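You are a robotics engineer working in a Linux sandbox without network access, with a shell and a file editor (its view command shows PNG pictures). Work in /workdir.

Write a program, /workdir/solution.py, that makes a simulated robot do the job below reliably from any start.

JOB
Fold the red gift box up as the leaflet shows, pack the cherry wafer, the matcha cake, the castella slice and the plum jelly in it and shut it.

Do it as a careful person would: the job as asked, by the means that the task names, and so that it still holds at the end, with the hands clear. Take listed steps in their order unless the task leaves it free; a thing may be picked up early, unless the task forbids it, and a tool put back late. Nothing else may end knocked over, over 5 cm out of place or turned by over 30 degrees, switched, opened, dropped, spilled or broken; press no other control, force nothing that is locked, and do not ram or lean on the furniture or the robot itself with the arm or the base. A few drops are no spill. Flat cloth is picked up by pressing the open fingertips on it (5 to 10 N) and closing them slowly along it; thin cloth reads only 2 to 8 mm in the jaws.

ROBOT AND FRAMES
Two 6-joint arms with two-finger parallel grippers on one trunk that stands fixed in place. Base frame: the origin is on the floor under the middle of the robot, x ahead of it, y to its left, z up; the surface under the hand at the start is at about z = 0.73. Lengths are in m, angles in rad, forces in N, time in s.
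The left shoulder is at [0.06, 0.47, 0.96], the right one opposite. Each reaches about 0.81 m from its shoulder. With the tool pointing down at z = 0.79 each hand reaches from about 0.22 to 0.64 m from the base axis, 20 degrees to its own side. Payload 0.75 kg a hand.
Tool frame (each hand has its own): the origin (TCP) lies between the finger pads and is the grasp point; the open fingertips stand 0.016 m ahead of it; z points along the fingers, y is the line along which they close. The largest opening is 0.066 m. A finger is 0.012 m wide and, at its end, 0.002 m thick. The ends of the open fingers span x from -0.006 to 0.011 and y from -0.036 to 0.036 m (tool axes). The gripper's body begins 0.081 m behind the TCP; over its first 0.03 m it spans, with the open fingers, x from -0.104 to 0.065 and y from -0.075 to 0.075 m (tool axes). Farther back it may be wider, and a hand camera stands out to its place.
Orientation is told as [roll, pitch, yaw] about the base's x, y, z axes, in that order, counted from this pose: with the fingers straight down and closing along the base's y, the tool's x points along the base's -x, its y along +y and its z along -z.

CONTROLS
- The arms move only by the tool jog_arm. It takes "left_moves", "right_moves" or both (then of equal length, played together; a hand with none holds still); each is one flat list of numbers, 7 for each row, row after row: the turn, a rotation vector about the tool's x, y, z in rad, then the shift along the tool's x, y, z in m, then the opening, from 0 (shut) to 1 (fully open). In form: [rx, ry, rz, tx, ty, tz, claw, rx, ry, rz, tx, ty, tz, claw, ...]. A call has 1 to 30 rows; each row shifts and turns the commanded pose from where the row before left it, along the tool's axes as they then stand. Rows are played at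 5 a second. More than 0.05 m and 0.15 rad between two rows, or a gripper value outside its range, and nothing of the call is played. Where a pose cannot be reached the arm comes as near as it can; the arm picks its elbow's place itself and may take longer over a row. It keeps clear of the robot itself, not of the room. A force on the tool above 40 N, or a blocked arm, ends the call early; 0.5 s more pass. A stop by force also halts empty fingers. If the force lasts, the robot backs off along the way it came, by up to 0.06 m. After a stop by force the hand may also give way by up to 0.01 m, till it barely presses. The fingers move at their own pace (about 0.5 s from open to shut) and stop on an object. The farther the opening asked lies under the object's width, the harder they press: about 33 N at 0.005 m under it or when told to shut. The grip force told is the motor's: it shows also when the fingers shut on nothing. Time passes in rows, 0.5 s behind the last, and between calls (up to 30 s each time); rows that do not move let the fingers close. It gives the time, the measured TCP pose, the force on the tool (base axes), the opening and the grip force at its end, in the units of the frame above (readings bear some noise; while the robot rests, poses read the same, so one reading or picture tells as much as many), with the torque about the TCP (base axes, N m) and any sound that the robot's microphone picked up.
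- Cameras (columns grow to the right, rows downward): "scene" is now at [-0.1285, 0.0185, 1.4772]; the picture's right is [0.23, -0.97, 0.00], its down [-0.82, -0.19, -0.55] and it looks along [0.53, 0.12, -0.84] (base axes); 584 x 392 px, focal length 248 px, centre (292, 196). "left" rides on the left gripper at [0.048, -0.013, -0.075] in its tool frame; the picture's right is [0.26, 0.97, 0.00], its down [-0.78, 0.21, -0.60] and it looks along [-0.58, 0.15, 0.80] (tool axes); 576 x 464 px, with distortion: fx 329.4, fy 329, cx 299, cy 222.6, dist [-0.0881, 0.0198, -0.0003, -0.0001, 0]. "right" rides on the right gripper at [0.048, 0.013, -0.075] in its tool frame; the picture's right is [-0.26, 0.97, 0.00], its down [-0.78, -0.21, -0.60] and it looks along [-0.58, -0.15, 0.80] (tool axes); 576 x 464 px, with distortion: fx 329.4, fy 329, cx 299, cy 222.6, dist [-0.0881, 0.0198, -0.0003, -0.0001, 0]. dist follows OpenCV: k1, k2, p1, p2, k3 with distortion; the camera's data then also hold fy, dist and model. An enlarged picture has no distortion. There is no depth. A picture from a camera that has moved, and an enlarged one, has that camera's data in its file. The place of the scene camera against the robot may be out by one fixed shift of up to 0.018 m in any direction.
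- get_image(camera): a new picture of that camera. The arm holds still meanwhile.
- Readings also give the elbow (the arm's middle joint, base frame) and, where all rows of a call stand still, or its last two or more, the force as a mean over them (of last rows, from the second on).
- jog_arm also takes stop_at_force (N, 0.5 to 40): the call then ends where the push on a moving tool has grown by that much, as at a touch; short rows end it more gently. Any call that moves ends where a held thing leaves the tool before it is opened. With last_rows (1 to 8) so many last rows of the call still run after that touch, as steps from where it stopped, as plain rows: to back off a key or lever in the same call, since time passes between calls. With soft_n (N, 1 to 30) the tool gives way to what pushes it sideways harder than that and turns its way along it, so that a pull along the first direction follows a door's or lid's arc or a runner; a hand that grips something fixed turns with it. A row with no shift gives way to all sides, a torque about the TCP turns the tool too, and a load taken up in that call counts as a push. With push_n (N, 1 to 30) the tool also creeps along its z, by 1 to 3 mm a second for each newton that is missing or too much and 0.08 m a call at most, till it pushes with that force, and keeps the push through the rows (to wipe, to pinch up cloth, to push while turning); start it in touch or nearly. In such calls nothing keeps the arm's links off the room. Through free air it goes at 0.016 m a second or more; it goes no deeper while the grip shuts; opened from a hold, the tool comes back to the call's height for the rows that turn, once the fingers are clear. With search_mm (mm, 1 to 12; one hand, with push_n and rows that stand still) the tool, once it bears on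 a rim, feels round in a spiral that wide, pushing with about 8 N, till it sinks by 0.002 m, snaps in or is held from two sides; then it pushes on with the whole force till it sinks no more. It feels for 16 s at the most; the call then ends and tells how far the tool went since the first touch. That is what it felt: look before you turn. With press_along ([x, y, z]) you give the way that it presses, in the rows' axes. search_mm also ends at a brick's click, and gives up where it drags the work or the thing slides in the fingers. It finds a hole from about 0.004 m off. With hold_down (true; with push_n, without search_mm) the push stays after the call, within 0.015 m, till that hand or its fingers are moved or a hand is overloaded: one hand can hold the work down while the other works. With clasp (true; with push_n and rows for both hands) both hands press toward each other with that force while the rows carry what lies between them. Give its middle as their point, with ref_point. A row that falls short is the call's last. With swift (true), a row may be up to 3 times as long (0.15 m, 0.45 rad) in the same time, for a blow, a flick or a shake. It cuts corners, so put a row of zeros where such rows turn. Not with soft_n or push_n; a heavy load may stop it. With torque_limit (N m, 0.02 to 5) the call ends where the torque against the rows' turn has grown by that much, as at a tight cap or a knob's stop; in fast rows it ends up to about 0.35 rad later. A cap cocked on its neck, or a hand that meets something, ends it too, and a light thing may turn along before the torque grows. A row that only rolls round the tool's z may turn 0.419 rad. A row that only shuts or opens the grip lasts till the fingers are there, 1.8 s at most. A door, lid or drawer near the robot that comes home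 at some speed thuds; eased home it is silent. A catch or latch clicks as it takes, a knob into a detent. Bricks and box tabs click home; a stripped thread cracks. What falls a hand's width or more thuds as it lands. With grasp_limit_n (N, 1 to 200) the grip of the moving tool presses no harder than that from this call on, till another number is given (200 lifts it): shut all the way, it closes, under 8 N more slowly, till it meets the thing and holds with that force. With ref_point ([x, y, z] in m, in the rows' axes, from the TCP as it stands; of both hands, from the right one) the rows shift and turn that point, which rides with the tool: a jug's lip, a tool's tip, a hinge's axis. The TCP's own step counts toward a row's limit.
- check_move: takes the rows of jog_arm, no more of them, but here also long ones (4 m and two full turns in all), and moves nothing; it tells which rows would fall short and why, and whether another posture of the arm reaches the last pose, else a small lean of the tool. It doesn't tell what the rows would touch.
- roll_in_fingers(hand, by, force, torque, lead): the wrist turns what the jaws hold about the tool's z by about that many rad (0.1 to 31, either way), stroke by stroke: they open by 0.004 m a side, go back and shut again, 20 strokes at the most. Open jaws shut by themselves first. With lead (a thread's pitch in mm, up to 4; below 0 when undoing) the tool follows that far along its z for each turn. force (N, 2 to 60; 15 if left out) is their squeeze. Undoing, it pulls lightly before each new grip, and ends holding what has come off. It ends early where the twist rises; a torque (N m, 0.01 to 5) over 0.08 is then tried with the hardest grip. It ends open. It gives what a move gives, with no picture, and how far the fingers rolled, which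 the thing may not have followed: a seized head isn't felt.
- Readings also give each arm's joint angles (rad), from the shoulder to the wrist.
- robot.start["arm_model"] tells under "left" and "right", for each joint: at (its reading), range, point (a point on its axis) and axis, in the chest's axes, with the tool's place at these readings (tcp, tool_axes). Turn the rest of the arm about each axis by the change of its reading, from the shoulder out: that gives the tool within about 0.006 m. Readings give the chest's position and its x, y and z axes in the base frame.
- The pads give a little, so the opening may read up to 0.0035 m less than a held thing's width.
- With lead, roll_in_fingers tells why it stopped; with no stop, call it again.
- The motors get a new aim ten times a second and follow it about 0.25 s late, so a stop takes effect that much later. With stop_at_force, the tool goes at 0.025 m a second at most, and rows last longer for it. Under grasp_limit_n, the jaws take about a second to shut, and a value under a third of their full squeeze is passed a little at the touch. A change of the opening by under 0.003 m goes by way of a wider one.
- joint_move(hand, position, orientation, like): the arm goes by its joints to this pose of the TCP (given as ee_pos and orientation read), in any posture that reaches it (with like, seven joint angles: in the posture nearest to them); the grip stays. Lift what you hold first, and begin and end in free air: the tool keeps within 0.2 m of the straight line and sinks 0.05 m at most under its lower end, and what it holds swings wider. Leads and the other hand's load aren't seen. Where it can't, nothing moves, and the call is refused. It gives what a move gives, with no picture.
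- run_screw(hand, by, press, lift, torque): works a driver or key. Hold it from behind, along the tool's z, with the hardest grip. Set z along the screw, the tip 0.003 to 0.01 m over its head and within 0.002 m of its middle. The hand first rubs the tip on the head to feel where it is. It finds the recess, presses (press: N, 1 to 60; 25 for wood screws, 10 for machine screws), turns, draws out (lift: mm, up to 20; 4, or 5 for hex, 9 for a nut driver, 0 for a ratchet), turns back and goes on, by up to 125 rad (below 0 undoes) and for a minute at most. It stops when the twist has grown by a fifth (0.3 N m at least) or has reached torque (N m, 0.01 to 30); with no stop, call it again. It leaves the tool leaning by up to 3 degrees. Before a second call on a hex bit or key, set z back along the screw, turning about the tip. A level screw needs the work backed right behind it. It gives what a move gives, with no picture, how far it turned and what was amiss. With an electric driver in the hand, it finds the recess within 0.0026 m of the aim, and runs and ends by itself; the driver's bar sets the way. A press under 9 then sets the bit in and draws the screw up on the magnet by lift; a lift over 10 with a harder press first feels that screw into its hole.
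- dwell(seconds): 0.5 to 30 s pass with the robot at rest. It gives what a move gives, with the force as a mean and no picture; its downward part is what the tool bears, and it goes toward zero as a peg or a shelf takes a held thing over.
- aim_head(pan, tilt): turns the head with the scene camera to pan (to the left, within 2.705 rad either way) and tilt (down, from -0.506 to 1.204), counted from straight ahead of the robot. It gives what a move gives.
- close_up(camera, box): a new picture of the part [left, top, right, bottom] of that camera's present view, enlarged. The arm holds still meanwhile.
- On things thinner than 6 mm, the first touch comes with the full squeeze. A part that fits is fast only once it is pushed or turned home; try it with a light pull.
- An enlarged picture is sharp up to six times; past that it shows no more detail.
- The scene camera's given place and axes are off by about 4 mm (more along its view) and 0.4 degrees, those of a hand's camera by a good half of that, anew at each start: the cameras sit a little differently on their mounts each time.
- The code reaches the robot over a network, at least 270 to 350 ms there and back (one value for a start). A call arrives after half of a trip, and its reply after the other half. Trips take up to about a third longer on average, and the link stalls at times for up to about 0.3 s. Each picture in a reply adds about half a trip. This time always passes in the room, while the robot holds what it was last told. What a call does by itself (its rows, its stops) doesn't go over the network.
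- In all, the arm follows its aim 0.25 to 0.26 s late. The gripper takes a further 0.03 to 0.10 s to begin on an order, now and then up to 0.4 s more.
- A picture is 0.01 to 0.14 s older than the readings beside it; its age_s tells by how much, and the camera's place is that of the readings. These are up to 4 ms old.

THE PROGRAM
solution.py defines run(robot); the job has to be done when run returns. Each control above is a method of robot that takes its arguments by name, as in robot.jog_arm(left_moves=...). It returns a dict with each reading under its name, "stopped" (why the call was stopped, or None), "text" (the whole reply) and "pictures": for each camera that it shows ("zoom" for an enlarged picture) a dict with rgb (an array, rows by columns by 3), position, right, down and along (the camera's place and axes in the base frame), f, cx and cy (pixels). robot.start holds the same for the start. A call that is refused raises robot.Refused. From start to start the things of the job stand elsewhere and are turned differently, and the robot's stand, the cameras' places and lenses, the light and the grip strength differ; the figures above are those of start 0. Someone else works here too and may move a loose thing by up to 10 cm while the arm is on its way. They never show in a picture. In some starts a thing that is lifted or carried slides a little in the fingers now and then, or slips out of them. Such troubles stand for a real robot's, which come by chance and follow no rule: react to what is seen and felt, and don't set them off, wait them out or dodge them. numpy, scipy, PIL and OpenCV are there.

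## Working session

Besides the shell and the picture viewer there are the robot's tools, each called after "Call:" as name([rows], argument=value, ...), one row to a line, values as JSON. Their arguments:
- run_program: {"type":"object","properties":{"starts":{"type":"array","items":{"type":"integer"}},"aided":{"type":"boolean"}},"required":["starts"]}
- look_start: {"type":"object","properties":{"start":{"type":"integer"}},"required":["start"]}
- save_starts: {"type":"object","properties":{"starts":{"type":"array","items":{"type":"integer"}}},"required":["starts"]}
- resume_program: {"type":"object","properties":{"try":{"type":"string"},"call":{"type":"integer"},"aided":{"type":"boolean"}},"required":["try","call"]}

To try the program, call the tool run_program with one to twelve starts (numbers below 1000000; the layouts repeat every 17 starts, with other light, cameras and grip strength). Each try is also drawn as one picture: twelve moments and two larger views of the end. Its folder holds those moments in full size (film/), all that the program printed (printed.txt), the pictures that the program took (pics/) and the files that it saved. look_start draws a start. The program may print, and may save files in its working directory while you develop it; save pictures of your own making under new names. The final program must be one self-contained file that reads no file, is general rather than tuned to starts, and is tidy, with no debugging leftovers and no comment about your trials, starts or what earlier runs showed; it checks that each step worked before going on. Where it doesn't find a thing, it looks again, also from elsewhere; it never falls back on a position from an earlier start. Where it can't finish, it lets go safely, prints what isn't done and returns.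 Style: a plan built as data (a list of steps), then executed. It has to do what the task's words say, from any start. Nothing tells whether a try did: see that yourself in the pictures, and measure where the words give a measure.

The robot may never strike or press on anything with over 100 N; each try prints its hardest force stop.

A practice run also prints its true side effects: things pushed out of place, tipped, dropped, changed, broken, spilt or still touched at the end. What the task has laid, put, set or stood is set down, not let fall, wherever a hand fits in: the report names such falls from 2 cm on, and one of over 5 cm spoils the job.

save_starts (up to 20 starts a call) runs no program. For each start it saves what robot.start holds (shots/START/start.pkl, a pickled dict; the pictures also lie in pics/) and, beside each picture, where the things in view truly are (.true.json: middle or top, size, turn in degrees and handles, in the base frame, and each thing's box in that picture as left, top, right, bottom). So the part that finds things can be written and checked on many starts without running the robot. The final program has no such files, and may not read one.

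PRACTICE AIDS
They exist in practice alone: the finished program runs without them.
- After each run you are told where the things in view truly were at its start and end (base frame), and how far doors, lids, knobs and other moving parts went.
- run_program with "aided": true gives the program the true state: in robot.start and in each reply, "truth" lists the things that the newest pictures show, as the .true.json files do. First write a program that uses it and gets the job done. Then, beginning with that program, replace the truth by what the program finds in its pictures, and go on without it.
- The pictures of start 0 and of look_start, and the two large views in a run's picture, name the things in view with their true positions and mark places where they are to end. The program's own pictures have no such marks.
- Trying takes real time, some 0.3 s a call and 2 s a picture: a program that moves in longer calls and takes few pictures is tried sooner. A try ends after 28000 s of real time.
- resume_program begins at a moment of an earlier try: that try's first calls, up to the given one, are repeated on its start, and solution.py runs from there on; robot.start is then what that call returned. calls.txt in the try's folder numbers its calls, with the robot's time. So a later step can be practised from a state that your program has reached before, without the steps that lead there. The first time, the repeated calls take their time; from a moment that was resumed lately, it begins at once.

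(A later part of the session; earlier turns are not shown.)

```bash
cd /workdir; cat src/k_pack.py src/l_run.py src/f_box.py; cat exp.py
```

```text
from j_steps import *  # DEV
import pickle  # DEV
# ----------------------------------------------------------------- packing

GRIP = 12                   # N with which a sweet is held
MARGIN = 20 * MM            # by which a carried sweet clears what it passes
GLIMPSED, SEEN, FLAT = 0.2, 0.45, 0.8       # scores from which a sweet is worth a look, is seen, and surely lies flat
SWEET_LEANS = (0, -20, 20)


def sweet_way(name, middle, across, lean):
    """The open jaws round a sweet with this middle, closing along a level line."""
    across = unit(across * (1, 1, 0) + 1e-6)
    along = np.cross(UP, across)
    rot = axes(along * sind(lean) - UP * cosd(lean), across)
    return Way(middle - 4.5 * MM * UP + 6 * MM * sind(lean) * along, rot, min(SWEETS[name].width * MM + 0.018, JAW))


def level_widths(name, find):
    """The most nearly level lines along which the jaws can span a sweet."""
    widths = find.rot.T[:1 + (SWEETS[name].width == SWEETS[name].length)]
    return widths[np.abs(widths[:, 2]) < np.abs(widths[:, 2]).min() + 0.2]


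def on_edge(name, find):
    """Whether a sweet stands so that the jaws cannot span it."""
    return abs(level_widths(name, find)[0, 2]) > 0.55


def slot(box, name):
    """Where a sweet's middle is to be in the box."""
    sweet = SWEETS[name]
    v = 64 - sweet.length / 2 if sweet.hand == box.lid_hand else sweet.length / 2 - 59
    return box.point(sweet.u, v, (CARD + THICK / 2) / MM)


def putting(box, name, facing, lean):
    return sweet_way(name, slot(box, name), facing * box.basis[:, 0], lean)


def hanging(name, find, grip, rot):
    """The corners of a held sweet, counted from the fingertips, once the hand has turned to these axes."""
    return (sweet_corners(name, find.middle, find.rot) - grip.p) @ grip.rot @ rot.T


def setting(box, name, find, grip, rot):
    """The waypoint at which a held sweet touches the floor of the box so that, let go, it lies at its place."""
    corners, along = hanging(name, find, grip, rot), np.cross(UP, rot[:, 1])
    middle, low = corners.mean(0), corners[corners[:, 2].argmin()]
    lie = (middle - low) @ along
    rest = vec(*middle[:2], low[2] + THICK / 2) + (np.sign(lie) * SWEETS[name].length * MM / 2 - lie) * along
    return Way(slot(box, name) - rest, rot, speed=0.03)


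class Packer(Folder):
    """The steps that put the sweets into the box."""

    def look_closely(self, name, point):
        return spot_sweet(self.close_up(point + vec((0.06, 0.06, 0.01), (-0.06, -0.06, -0.01))), name, point)

    def find_sweet(self, name):
        """The scene camera looks for a sweet; failing that, each hand's camera, from its rest and over the table."""
        guesses = sweet_guesses(self.picture("scene"), name, self.room.outline)
        find = best_find(self.look_closely(name, guess) for guess in guesses)
        for hand, y in product(HANDS, (0.43, 0.15)):
            if find.score > SEEN:
                break
            self.hands.swing(hand, [self.rest_way(hand).but(p=vec(0.32, SIDE[hand] * y, 0.96))])
            view = self.picture(hand)
            guesses = sweet_guesses(view, name, self.room.outline)
            find = best_find([find, *(spot_sweet(view, name, guess) for guess in guesses)])
            self.rest(hand)
        if find.score < GLIMPSED:
            raise Trouble("the %s is not to be seen" % name)
        return find

    def survey(self, hand, name, find):
        """A hand's camera looks at a sweet from several sides, to tell whether it is tilted or lies on something."""
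        views, aim = [], vec(*find.middle[:2], LYING + 0.01)
        for roll in (-70, 0, 70):
            rot = leaning(self.hands[hand], aim, 12, 0, roll)
            self.hands.swing(hand, [Way(aim - rot @ vec(-0.04, 0, 0.11), rot, JAW)])
            views.append(self.picture(hand))
            views[-1].hidden |= self.box.hides(views[-1], aim)
        fit = fit_sweet(views, name, aim)
        pickle.dump((views, name, aim, self.robot.last.get('truth')), open('s%d.pkl' % self.robot.n, 'wb'))  # DEV
        if fit.score < SEEN:
            raise Trouble("the %s is not where it was" % name)
        print('  survey', round(fit.score, 2), np.round((fit.middle - find.middle) * 1e3), np.round(fit.rot[2], 2))  # DEV
        if abs(fit.rot[2, 2]) > cosd(15) and fit.middle[2] < LYING + 0.008:
            return best_find(spot_sweet(view, name, vec(*fit.middle[:2], LYING)) for view in views)
        return fit

    def packed(self, name):
        """Whether a sweet is seen lying at its place in the box, clear of where the flap comes down."""
        find = self.look_closely(name, slot(self.box, name))
        off = self.box.basis.T @ (find.middle - slot(self.box, name))
        print('  packed?', name, round(find.score, 2), np.round(self.box.basis.T @ (find.middle - slot(self.box, name)) * 1e3))  # DEV
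        return find.score > 0.55 and np.linalg.norm(off) < 0.014 and off[1] > -0.0075

    def check_sweets(self):
        """Pack anew a sweet that has been shoved from its place."""
        for name in SWEETS:
            if not self.packed(name):
                self.pack(name)
                raise Trouble("the %s had left its place" % name)

    def clearance(self, points):
        """How far points on the table are from the card that stands up."""
        rim = self.box.rim(16)
        return cdist(np.array(points)[:, :2], rim[rim[:, 2] > TABLE + 0.015, :2]).min(1)

    def carriage(self, name, find, grip, rot):
        """The path that takes a held sweet to its place in the box, no higher than it must."""
        place, rim = setting(self.box, name, find, grip, rot), self.box.rim(16)
        ways = [grip.towards(place, s) for s in np.linspace(0, 1, 15)]
        near = cdist([way.p[:2] for way in ways], rim[:, :2]) < 0.045 + np.linalg.norm(place.p - grip.p) / 14
        tops = np.maximum.accumulate(np.where(near, rim[:, 2], LYING + THICK / 2).max(1))
        return [way.but(p=vec(*way.p[:2], top + MARGIN - hanging(name, find, grip, way.rot)[:, 2].min()), gap=0.0,
                        speed=0.15) for way, top in zip(ways, tops)] + [place]

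    def fetching(self, hand, name, find):
        """The easiest path to look at a sweet, take it and put it into the box."""
        def path(across, lean, *put):
            grip = sweet_way(name, find.middle, across, lean)
            look = grip.but(grip.rot @ vec(0.015, 0, -0.095))
            return [look, grip, *self.carriage(name, find, grip, putting(self.box, name, *put).rot)]

        def cost(path):
            grip, spin = path[1], path[-1].rot @ path[1].rot.T
            fingers = [grip.p + side * grip.gap / 2 * grip.rot[:, 1] for side in BOTH]
            tilt = np.arccos(min(abs(spin[2] @ find.rot[:, 2]), 1.0))
            return (self.hands[hand].postures(*poses(path))[1].min() + 6 * tilt + np.hypot(*grip.rot[:2, 2])
                    + excess(np.linalg.norm(turn_of(spin)), 0.5, 3.0)
                    + excess(self.clearance(fingers).min(), 0.025, 0.012))

        lines = find.rot.T[2:] if on_edge(name, find) else level_widths(name, find)
        takes = [side * line for side in BOTH for line in lines]
        return min((path(*option) for option in product(takes, SWEET_LEANS, BOTH, SWEET_LEANS)), key=cost)

    def pack(self, name):
        find = self.find_sweet(name)
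        hand = HANDS[int(find.middle[1] < 0)]
        self.stage((Move(hand, lambda box, *put: [putting(box, name, *put)], BOTH, SWEET_LEANS),))
        for _ in range(3):
            self.approach(hand, self.fetching(hand, name, find))
            before, find = find, spot_sweet(self.picture(hand), name, find.middle)
            print('  sweet', name, round(before.score, 2), round(find.score, 2), np.round((find.middle - before.middle) * 1e3))  # DEV
            if np.linalg.norm(find.middle - before.middle) < 0.008 or find.score < GLIMPSED:
                break
        if find.score < FLAT or self.failures:
            find = self.survey(hand, name, find)
        path = self.fetching(hand, name, find)
        self.approach(hand, path)
        try:
            if self.grasp(hand, name, find, path[1]):
                return self.carry(hand, name, find, path[-1].rot)
        finally:
            self.set_down(hand, path[1], path[-1])
        if on_edge(name, find) and abs(find.rot[2, 2]) < 0.4 and self.failures % 4 != 3:
            self.topple(hand, name, find, path[1].rot)
        elif abs(find.rot[2, 2]) < cosd(15) or self.clearance([find.middle])[0] < 0.045 or self.failures > 2:
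            self.nudge(hand, name, find, path[1].rot)
        raise Trouble("the jaws could not take the %s" % name)

    def sink(self, hand, goal):
        """Lower a hand to a waypoint in short steps, making up for how it trails; tells whether nothing barred it."""
        arm = self.hands[hand]
        self.hands.move({hand: [goal.but(p=vec(*goal.p[:2], max(goal.p[2] + 0.065, LYING + 0.07))),
                                goal.but(0.048 * UP, speed=0.06)]})
        trail = np.clip(arm.way.p - arm.tip()[0], -8 * MM, 8 * MM) * (0.7, 0.7, 1)
        for height in (0.034, 0.022, 0.01, 0.0, 0.0):
            self.hands.move({hand: goal.but(height * UP + trail, speed=0.06)})
            short = arm.tip()[0][2] - goal.p[2] - height
            print('    sink', height, np.round(trail * 1e3, 1), np.round((arm.tip()[0] - goal.p - height * UP) * 1e3, 1))  # DEV
            if short > 8 * MM or not height and short < 2.5 * MM:
                break
            trail -= 0.5 * short * UP
        return short < 4 * MM

    def grasp(self, hand, name, find, grip):
        """Take a sweet; tells whether the jaws hold it across its width."""
        arm = self.hands[hand]
        if on_edge(name, find) or not self.sink(hand, grip.but(MM * UP)):
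            return False
        self.hands.move({hand: [arm.way.but(gap=0.0)] * 3}, grasp_limit_n=GRIP)
        self.st('grip', hand)  # DEV
        if arm.width < 5 * MM:
            raise Trouble("the %s is not where it was" % name)
        return self.grips(hand, name)

    def grips(self, hand, name):
        return abs(self.hands[hand].width - SWEETS[name].width * MM) < 5 * MM

    def carry(self, hand, name, find, rot):
        """Take a held sweet over the box, see how it hangs in the jaws by then, and lower it to its place."""
        arm = self.hands[hand]
        grip = Way(*arm.tip())
        find = find._replace(middle=find.middle + grip.rot[:, 1] * (grip.rot[:, 1] @ (grip.p - find.middle)))
        *over, place = self.carriage(name, find, grip, rot)
        self.hands.move({hand: over}, carrying=True)
        self.st('leg', hand)  # DEV
        if not self.grips(hand, name):
            raise Trouble("the %s slipped in the %s hand" % (name, hand))
        view, now = self.picture(hand), Way(*arm.tip())
        middle = now.p + hanging(name, find, grip, now.rot).mean(0)
        seen = spot_sweet(view, name, middle)
        print('  held', round(seen.score, 2), np.round(self.box.basis.T @ (seen.middle - middle) * 1e3))  # DEV
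        if seen.score > SEEN and abs(find.rot[2, 2]) > cosd(15):
            along = np.cross(UP, rot[:, 1])
            place = place.but(along * (along @ (middle - seen.middle)))
        self.hands.move({hand: [place.but(p=vec(*place.p[:2], arm.way.p[2]), speed=0.1),
                                place.but(0.015 * UP, speed=0.1), place]}, carrying=True)
        self.st('leg', hand)  # DEV

    def roomiest(self, point, ways):
        """The one of some directions from a point that leads away from the card; others get their turn on failures."""
        room = np.minimum(self.clearance(point + 0.04 * ways), 0.06)
        room[3 * self.failures % len(room)] += 0.008
        return ways[room.argmax()]

    def nudge(self, hand, name, find, rot):
        """The fingertips come down on a sweet and draw it towards free room."""
        towards = self.roomiest(find.middle, turns(UP, np.radians(np.arange(0, 360, 45))) @ rot[:, 1])
        top = sweet_corners(name, find.middle, find.rot)[:, 2].max()
        self.sink(hand, Way(vec(*find.middle[:2], top - 0.01), rot, 0.012))
        self.hands.move({hand: self.hands[hand].way.but(0.04 * towards, speed=0.04)})
        self.st('nudged', hand)  # DEV

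    def topple(self, hand, name, find, rot):
        """The jaws pinch a sweet that stands on edge and lean it towards free room, until it will lie down there."""
        towards = self.roomiest(find.middle, np.outer(BOTH, rot[:, 1]))
        heights = sweet_corners(name, find.middle, find.rot)[:, 2]
        self.sink(hand, Way(vec(*find.middle[:2], heights.max() - 0.014), rot, 0.036))
        grip, foot = self.hands[hand].way.but(gap=0.0), vec(*find.middle[:2], heights.min()) + towards * THICK / 2
        self.hands.move({hand: [grip] * 5 + [grip.turned(foot, np.cross(UP, towards) * a) for a in (0.35, 0.7)]},
                        grasp_limit_n=GRIP)
        self.st('leant', hand)  # DEV
        self.let_go(hand)
        self.st('toppled', hand)  # DEV

    def set_down(self, hand, *places):
        """Open the jaws; what they still hold high up is first taken to the nearest of some places."""
        arm = self.hands[hand]
        goal = min(places, key=lambda way: np.linalg.norm(way.p - arm.way.p)).but(gap=0.0, speed=0.05)
        if arm.way.gap < 0.01 and arm.width > 0.015 and arm.way.p[2] > goal.p[2] + 0.015:
            self.hands.move({hand: [goal.but(p=vec(*goal.p[:2], arm.way.p[2])), goal]})
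        free = arm.way.but(gap=min(max(arm.width, 0.02) + 0.01, JAW))
        self.hands.move({hand: [free] * 4 + [free.but(p=vec(*free.p[:2], CLEAR - 0.03), speed=0.1)]}, grasp_limit_n=200)
from k_pack import *  # DEV
# ---------------------------------------------------------------- the plan

# A step: its words, its action with its arguments, the creases that it moves, and the test that it has worked.
# A step without a test checks itself as it goes.
Step = namedtuple("Step", "words action arguments creases test")
TRIES = 8


def folding(words, action, crease, least, *arguments):
    """A step that leaves a crease resting at some least angle."""
    return Step(words, action, arguments, (crease,), lambda job: job.box.angles[crease] >= least)


def creasing(*sides):
    """A step that leaves the last of these sides upright, and the others still so. It bends their ears back too."""
    ears = [side.replace("side", ear) for side in sides for ear in ("front ear", "back ear")]
    return Step("crease the " + sides[-1], Packer.crease_side, sides, (*sides, *ears),
                lambda job: all(job.box.angles[side] >= 85 for side in sides))


def packing(name):
    return Step("pack the " + name, Packer.pack, (name,), (), lambda job: job.packed(name))


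def lifting(words, action, test):
    """A step that moves the back wall and the lid; its test is given their angles."""
    creases = ("back wall", "lid")
    return Step(words, action, (), creases, lambda job: test(*map(job.box.angles.get, creases)))

< truncated lines 280-298 >
...e the back wall", Packer.raise_lid, lambda wall, lid: wall >= 25 and 35 <= wall + lid <= 2 * wall),
    lifting("shut the lid", Packer.shut_lid, lambda wall, lid: wall >= 80 and wall + lid >= 178),
]


class Job(Packer):
    """Carries the plan out, looking after each step whether it has worked."""

    def begin(self):
        x, y, yaw = self.calibrate()
        side = 1 if np.cos(yaw) > 0 else -1
        self.box = Box(side, (x, side * y, side * wrap(yaw, np.pi)))

    def attempt(self, step):
        """Do a step once; gives what went wrong, if anything did."""
        trouble = None
        try:
            step.action(self, *step.arguments)
            self.rest(*HANDS)
        except (Trouble, self.robot.Refused) as error:
            trouble = str(error)
            self.retreat()
        if self.box:
            self.locate(step.creases)
        if step.test:
            return None if step.test(self) else trouble or "the pictures don't show it done"
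        return trouble

    def perform(self, step):
        self.tried = ()
        for self.failures in range(TRIES):
            self.st('== ' + step.words)  # DEV
            self.trying = ()
            trouble = self.attempt(step)
            if not trouble:
                return
            self.tried += self.trying
            print("Could not yet %s: %s." % (step.words, trouble))
        raise Trouble(trouble)


def run(robot):
    job, plan = Job(robot), [Step("find the box", Job.begin, (), (), None)] + PLAN
    for k, step in enumerate(plan):
        try:
            job.perform(step)
        except (Trouble, robot.Refused) as trouble:
            job.retreat()
            print("Stopped: %s. Not done: %s." % (trouble, "; ".join(rest.words for rest in plan[k:])))
            return
    print("The box is folded, packed and shut.")
from e_robot import *  # DEV
# ----------------------------------------------------------------- the box

def both(half):
    """A symmetric outline from its half with positive u."""
    return half + [(-u, v) for u, v in half[::-1]]


# Each panel of the flat blank: its parent, a point of its crease, the way out from there, and its outline (mm).
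PANELS = {
    "floor": (None, (0, 0), (0, 0), both([(91.6, -81.7), (91.6, 81.6)])),
    "front wall": ("floor", (0, -81.7), (0, -1), both([(92.5, -81.7), (93.4, -130)])),
    "wall top": ("front wall", (0, -130), (0, -1), both([(89.3, -130), (88.9, -136.5)])),
    "inner wall": ("wall top", (0, -136.5), (0, -1), both([(88.9, -136.5), (86.3, -183.2)])),
    "back wall": ("floor", (0, 81.6), (0, 1), both([(91.7, 81.6), (91.7, 129.4)])),
    "lid": ("back wall", (0, 129.4), (0, 1), both([(87.9, 129.4), (87.9, 282.6)])),
    "flap": ("lid", (0, 282.6), (0, 1), both([(82.4, 282.6), (70.8, 323.3)])),
}
for _side, _s in (("near", -1), ("far", 1)):
    for _name, _parent, _point, _out, _outline in (
            ("side", "floor", (91.6, 0), (1, 0), [(91.6, -79), (139.9, -79), (139.9, 79), (91.6, 79)]),
            ("front ear", _side + " side", (91.6, -78.2), (0, -1),
             [(95.2, -78.2), (95.2, -138.6), (128.1, -138.6), (138, -118.5), (138, -78.2)]),
            ("back ear", _side + " side", (91.6, 78.2), (0, 1),
             [(95.1, 78.2), (95.1, 134.1), (127.9, 134.1), (138, 113.9), (138, 78.2)]),
            ("wing", "lid", (87, 220), (1, 0),
             [(87, 276.7), (127.3, 261.1), (127.3, 180.3), (118.7, 163.3), (108.6, 148.7), (99.6, 140.4),
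              (87, 136.7)])):
        PANELS[_side + " " + _name] = (_parent, (_s * _point[0], _point[1]), (_s * _out[0], _out[1]),
                                       [(_s * u, v) for u, v in _outline])


class Box:
    """The box as it lies: the floor's place and the angle of each crease (degrees).

    The lid lies to the robot's left (side 1) or right (side -1). Places are told as if it lay to the left, and u runs
    away from the robot, so that both cases read the same."""

    def __init__(self, side, place, angles=None):
        self.side, self.place = side, np.array(place, float)
        self.angles = dict.fromkeys(PANELS, 0.0) if angles is None else dict(angles)
        self.front_hand, self.lid_hand = HANDS[::-side]
        self.basis = turn(UP * place[2]) * vec(1, side, 1)[:, None]
        self.origin = vec(place[0], side * place[1], TABLE)
        self.frames = {"floor": (self.basis, self.origin + UP * CARD / 2)}

    def at(self, place):
        return Box(self.side, place, self.angles)

    def moved(self, shift):
        return self.at(self.place + shift * (1, self.side, 0))

    def bent(self, changes):
        return Box(self.side, self.place, {**self.angles, **changes})

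    def point(self, u, v, z=0.0):
        return self.origin + self.basis @ vec(u, v, z) * MM

    def tipped(self, way, v, angle):
        """A waypoint after turning about the line across the box at v; over 0 degrees the box's front end rises."""
        return way.turned(self.point(0, v), np.cross(self.basis[:, 2], self.basis[:, 1]) * np.radians(angle))

    def frame(self, name):
        """Rotation and shift that take a panel's flat points (m, from the card's middle plane) to the base frame."""
        if name not in self.frames:
            parent, point, out, _ = PANELS[name]
            rot, shift = self.frame(parent)
            pivot, step = vec(*point, 0) * MM, turn(vec(out[1], -out[0], 0) * np.radians(self.angles[name]))
            self.frames[name] = (rot @ step, shift + rot @ (pivot - step @ pivot))
        return self.frames[name]

    def pinch(self, name, at, heading, facing=1):
        """Shut jaws on a panel: their ends at a point of the flat blank, pointing along a heading in it."""
        rot, shift = self.frame(name)
        z, x = rot @ unit((*heading, 0)), facing * rot @ unit((heading[1], -heading[0], 0))
        return Way(rot @ vec(*at, 0) * MM + shift, np.stack([x, np.cross(z, x), z], 1), speed=0.08)

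    def rim(self, count=3):
        """So many points along each edge of each panel."""
        outlines = [self.outline(name) for name in PANELS]
        return np.concatenate([o + k / count * (np.roll(o, 1, 0) - o) for o in outlines for k in range(count)])

    def hides(self, view, point):
        """Mask of the panels that stand between a camera and a point."""
        mask = np.zeros(view.hidden.shape, np.uint8)
        for name in PANELS:
            outline, normal = self.outline(name), self.frame(name)[0][:, 2]
            ahead = ((outline - view.place) @ view.rot[:, 2]).min() > 0.02
            if ahead and ((view.place - outline[0]) @ normal) * ((point - outline[0]) @ normal) < 0:
                cv2.fillConvexPoly(mask, view.project(outline).astype(np.int32), 1)
        return mask > 0

    def outline(self, name):
        rot, shift = self.frame(name)
        return np.array(PANELS[name][3]) * MM @ rot[:, :2].T + shift
import sys,pickle,glob;sys.path.insert(0,'/workdir/src')
from e_robot import *
np.set_printoptions(linewidth=200,suppress=True,precision=4)
SW={}
def truth(T):
    if not T: return ''
    o=[]
    for t in T:
        n=t['name']
        if n=='red gift box': o.insert(0,'box %s %g tilt %g'%(t['centre'],t['yaw'],t['tilt']))
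        elif n in SW and SW[n]: o.append('%s %s %g tilt %g'%(n[:6],t['centre'],t['yaw'],t['tilt']))
        elif 'now' in t and abs(t['now'])>1.5: o.append('%s %g'%(n[13:].replace('left ','L').replace('right ','R'),t['now']))
    return '; '.join(o)
def save(b,extra,name='state'):
    pickle.dump(({h:vars(b.hands[h]) for h in HANDS},b.scene_error,extra),open(name+'.pkl','wb'))
def restore(robot,path):
    b=Bench.__new__(Bench);b.robot=robot;b.hands=Hands(robot);b.scene=None
    A,b.scene_error,extra=pickle.load(open(path,'rb'))
    for h in HANDS:
        vars(b.hands[h]).update(A[h]);w=b.hands[h].way
        if not hasattr(w,'at'): w.at=TIP
    return b,extra
class Frame:
    def __init__(s,place): s.o=vec(place[0],place[1],TABLE);s.R=turn(UP*place[2])
    def p(s,*a): return s.o+s.R@vec(*a)*MM
    def d(s,*a): return s.R@vec(*a)
    def inv(s,p): return s.R.T@(p-s.o)/MM
def rep(b,F,tag,pic=True,hands=HANDS):
    s=''
    for h in hands:
        a=b.hands[h];s+=' %s %s err %s f %s w %.1f|'%(h[0],np.round(F.inv(a.tip(a.way.at)[0]),1),np.round(F.inv(a.tip(a.way.at)[0])-F.inv(a.way.p),1),np.round(F.R.T@a.felt),a.width*1e3)
    T=b.hands.reply.get('truth')
    if pic:
        if b.scene is None: b.picture('scene')
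        pix=b.scene.project(F.p(0,0,30) if pic in (True,1) else F.p(*pic));w=b.scene.size/4.5
        T=b.robot.close_up(camera='scene',box=[int(a) for a in(*(pix-w/2),*(pix+w/2))]).get('truth')
    print(tag,b.hands.reply['t'],s,truth(T),b.hands.heard);b.hands.heard=''
def ang(b,name):
    for t in b.hands.reply.get('truth') or []:
        if t['name']=='red gift box '+name: return t.get('now')
def boxpos(b):
    for t in b.hands.reply.get('truth') or []:
        if t['name']=='red gift box': return t['centre'],t['yaw']
def retruth(b,F,off):
    """frame from truth; off = calibrated minus true"""
    for t in b.hands.reply.get('truth') or []:
        if t['name']=='red gift box':
            G=Frame(vec(t['centre'][0],t['centre'][1],np.radians(t['yaw']))+off);F.o,F.R=G.o,G.R

from l_run import *
PIV={'left side':(-91.6,0),'right side':(91.6,0),'front wall':(0,-81.7),'back wall':(0,81.6),'lid':(0,129.4),'lid flap':(0,282.6)}
def myname(n,side):
    n=n[13:].replace('lid wing','wing').replace('lid flap','flap')
    a,b=('near','far')[::side]
    return n.replace('left',a).replace('right',b)
def truebox(T,old,off=None):
    """Box from truth; off=(shift xy, dyaw, about xy)"""
    t=[t for t in T if t['name']=='red gift box']
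    if not t: return None
    t=t[0];yaw=np.radians(t['yaw']);side=1 if np.cos(yaw)>0 else -1
    ang=dict(old.angles) if old else dict.fromkeys(PANELS,0.0)
    for k in T:
        if 'now' in k and k['name'].startswith('red gift box'): ang[myname(k['name'],side)]=k['now']
    x0=vec(t['centre'][0],side*t['centre'][1],side*wrap(yaw,np.pi))
    def res(x):
        B=Box(side,x,ang);r=[(x[:2]-x0[:2])*1e3,[np.degrees(x[2]-x0[2])]]
        for k in T:
            if k['name'][13:] in PIV and 'pivot' in k:
                n=myname(k['name'],side);rot,sh=B.frame(n)
                r.append((rot@vec(*PANELS[n][1],0)*MM+sh-k['pivot'])[:2]*1e3)
        return np.concatenate(r)
    x=solve(res,x0,1e-5,2)[0]
    if off is not None:
        p=vec(x[0],side*x[1],0);c=vec(*off[3:5],0);p=turn(UP*off[2])@(p-c)+c+vec(*off[:2],0)
        x=vec(p[0],side*p[1],x[2]+side*off[2])
    return Box(side,x,ang)
class Count:
    def __init__(s,r,n=0): s.r=r;s.n=n;s.seen={};s.start=r.start;s.Refused=getattr(r,'Refused',Exception)
    def __getattr__(s,k):
        f=getattr(s.r,k)
        def g(**a):
            s.n+=1;r=f(**a);s.last=r
            for t in r.get('truth') or []:
                if 'now' in t and t['name'].startswith('red gift box'): s.seen[t['name']]=t['now']
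            return r
        return g
def short(n): return ''.join(w[0] for w in n.split()) if ' ' in n else n
class Dev(Job):
    off=None;nh=0
    def saw(s,sight,box,loose,scanned):
        T=s.robot.last.get('truth');mis=sight.misfit(box);true=None
        o='LOC %s mis %.3f'%(np.round(box.place*(1e3,1e3,57.3)),mis)
        if T:
            if s.off is None:
                t=truebox(T,box);P=lambda b:vec(b.place[0],b.side*b.place[1],b.side*b.place[2]);s.off=np.r_[P(box)-P(t),P(t)[:2]]
            true=truebox(T,box.bent({myname(k,box.side):a for k,a in s.robot.seen.items()}),s.off)
        if true:
            o+=' err %s '%np.round((box.place-true.place)*(1e3,1e3,57.3),1)
            o+=' '.join('%s%s %.0f%+.0f'%('*'*(n in scanned),short(n),true.angles[n],box.angles[n]-true.angles[n]) for n in PANELS if n in scanned or abs(box.angles[n]-true.angles[n])>5 or abs(s.box.angles[n]-true.angles[n])>5)
        else: o+=' '+' '.join('%s %.0f'%(short(n),box.angles[n]) for n in PANELS if n in scanned or abs(box.angles[n]-s.box.angles[n])>5)
        print(o)
        pickle.dump((s.robot.last['pictures']['zoom'],s.scene_error,s.box,true or box,scanned,loose),open('v%d.pkl'%s.robot.n,'wb'))
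    drops=None
    def find_sweet(s,name):
        SW.clear();SW[name]=True;return super().find_sweet(name)
    def carry(s,hand,name,find,rot):
        if s.drops and s.failures==0 and name in s.drops:
            arm=s.hands[hand];*over,place=s.carriage(name,find,Way(*arm.tip()),rot)
            s.hands.move({hand:over},carrying=True)
            p=s.box.point(*s.drops[name]);w=arm.way.but(p=vec(*p[:2],arm.way.p[2]))
            s.hands.move({hand:[w,w]},carrying=True);s.hands.move({hand:[w.but(gap=JAW)]*4});s.wait(1.0)
            raise Trouble('DROPPED on purpose')
        return super().carry(hand,name,find,rot)
    def tr(s):
        T=s.hands.reply.get('truth') or []
        return truth([t for t in T if abs(t.get('now',99)-(s.box.angles[myname(t['name'],s.box.side)] if 'now' in t else 0))>1.2])
    def st(s,tag,*hands):
        if s.box is None: return
        o=''
        for h in hands:
            a=s.hands[h];o+=' %s lag %s w%.1f'%(h[0],np.round(s.box.basis.T@(a.tip(a.way.at)[0]-a.way.p)*1e3,1),a.width*1e3)
        r=s.hands.reply
        print(tag,round(r['t']),'#%d'%s.robot.n,o,s.tr(),s.hands.heard[s.nh:] if len(s.hands.heard)>=s.nh else s.hands.heard,r['stopped'] or '',[k for k in r if 'reach' in k] or '');s.nh=len(s.hands.heard)
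        s.mark('n%d'%s.robot.n)
    def mark(s,name):
        pickle.dump(({h:vars(s.hands[h]) for h in HANDS},s.scene_error,s.box,s.off,s.room,s.locked,s.misfit),open(name+'.pkl','wb'))
def resume(robot,path,n=0):
    robot=Count(robot,n);s=Dev.__new__(Dev);s.robot=robot;s.hands=Hands(robot);s.scene=None
    if not path.endswith('.pkl'): path=glob.glob('/workdir/runs/%s*'%path)[0][14:]+'/n%d.pkl'%n
    d=pickle.load(open('/workdir/runs/'+path,'rb'));s.scene_error=d[1]
    for h in HANDS:
        vars(s.hands[h]).update(d[0][h]);s.hands[h].doubtful=d[0][h].get('doubtful',False);w=s.hands[h].way
        if not hasattr(w,'at'): w.at=TIP
    if len(d)>=4:
        s.box,s.off=d[2:4]
        if len(d)>5: s.locked,s.misfit=d[5:7]
        if len(d)>4: s.room=d[4]
        else: s.room=pickle.load(open('/workdir/room6.pkl','rb'))
    else:
        s.box=Box(1,d[2]);s.off=np.r_[d[2]-vec(0.454,-0.016,np.radians(5.2)),0.454,-0.016]
    s.picture('scene');s.hands.reply=robot.start
    return s
    
def go(s,first=0,last=99):
    plan=[Step("find the box",Job.begin,(),(),None)]+PLAN
    if isinstance(first,str): first=[k for k,p in enumerate(plan) if first in p.words][0]
    if isinstance(last,str): last=[k for k,p in enumerate(plan) if last in p.words][0]
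    import time
    for step in plan[first:last+1]:
        try: s.perform(step)
        except (Trouble,s.robot.Refused) as e:
            print('GAVE UP',step.words,e);s.retreat();return
    s.st('END cpu %.0f'%time.process_time())
def quiet(): sys.stdout=open('log.txt','w',buffering=1)
def fresh(robot):
    quiet();return Dev(Count(robot))
```

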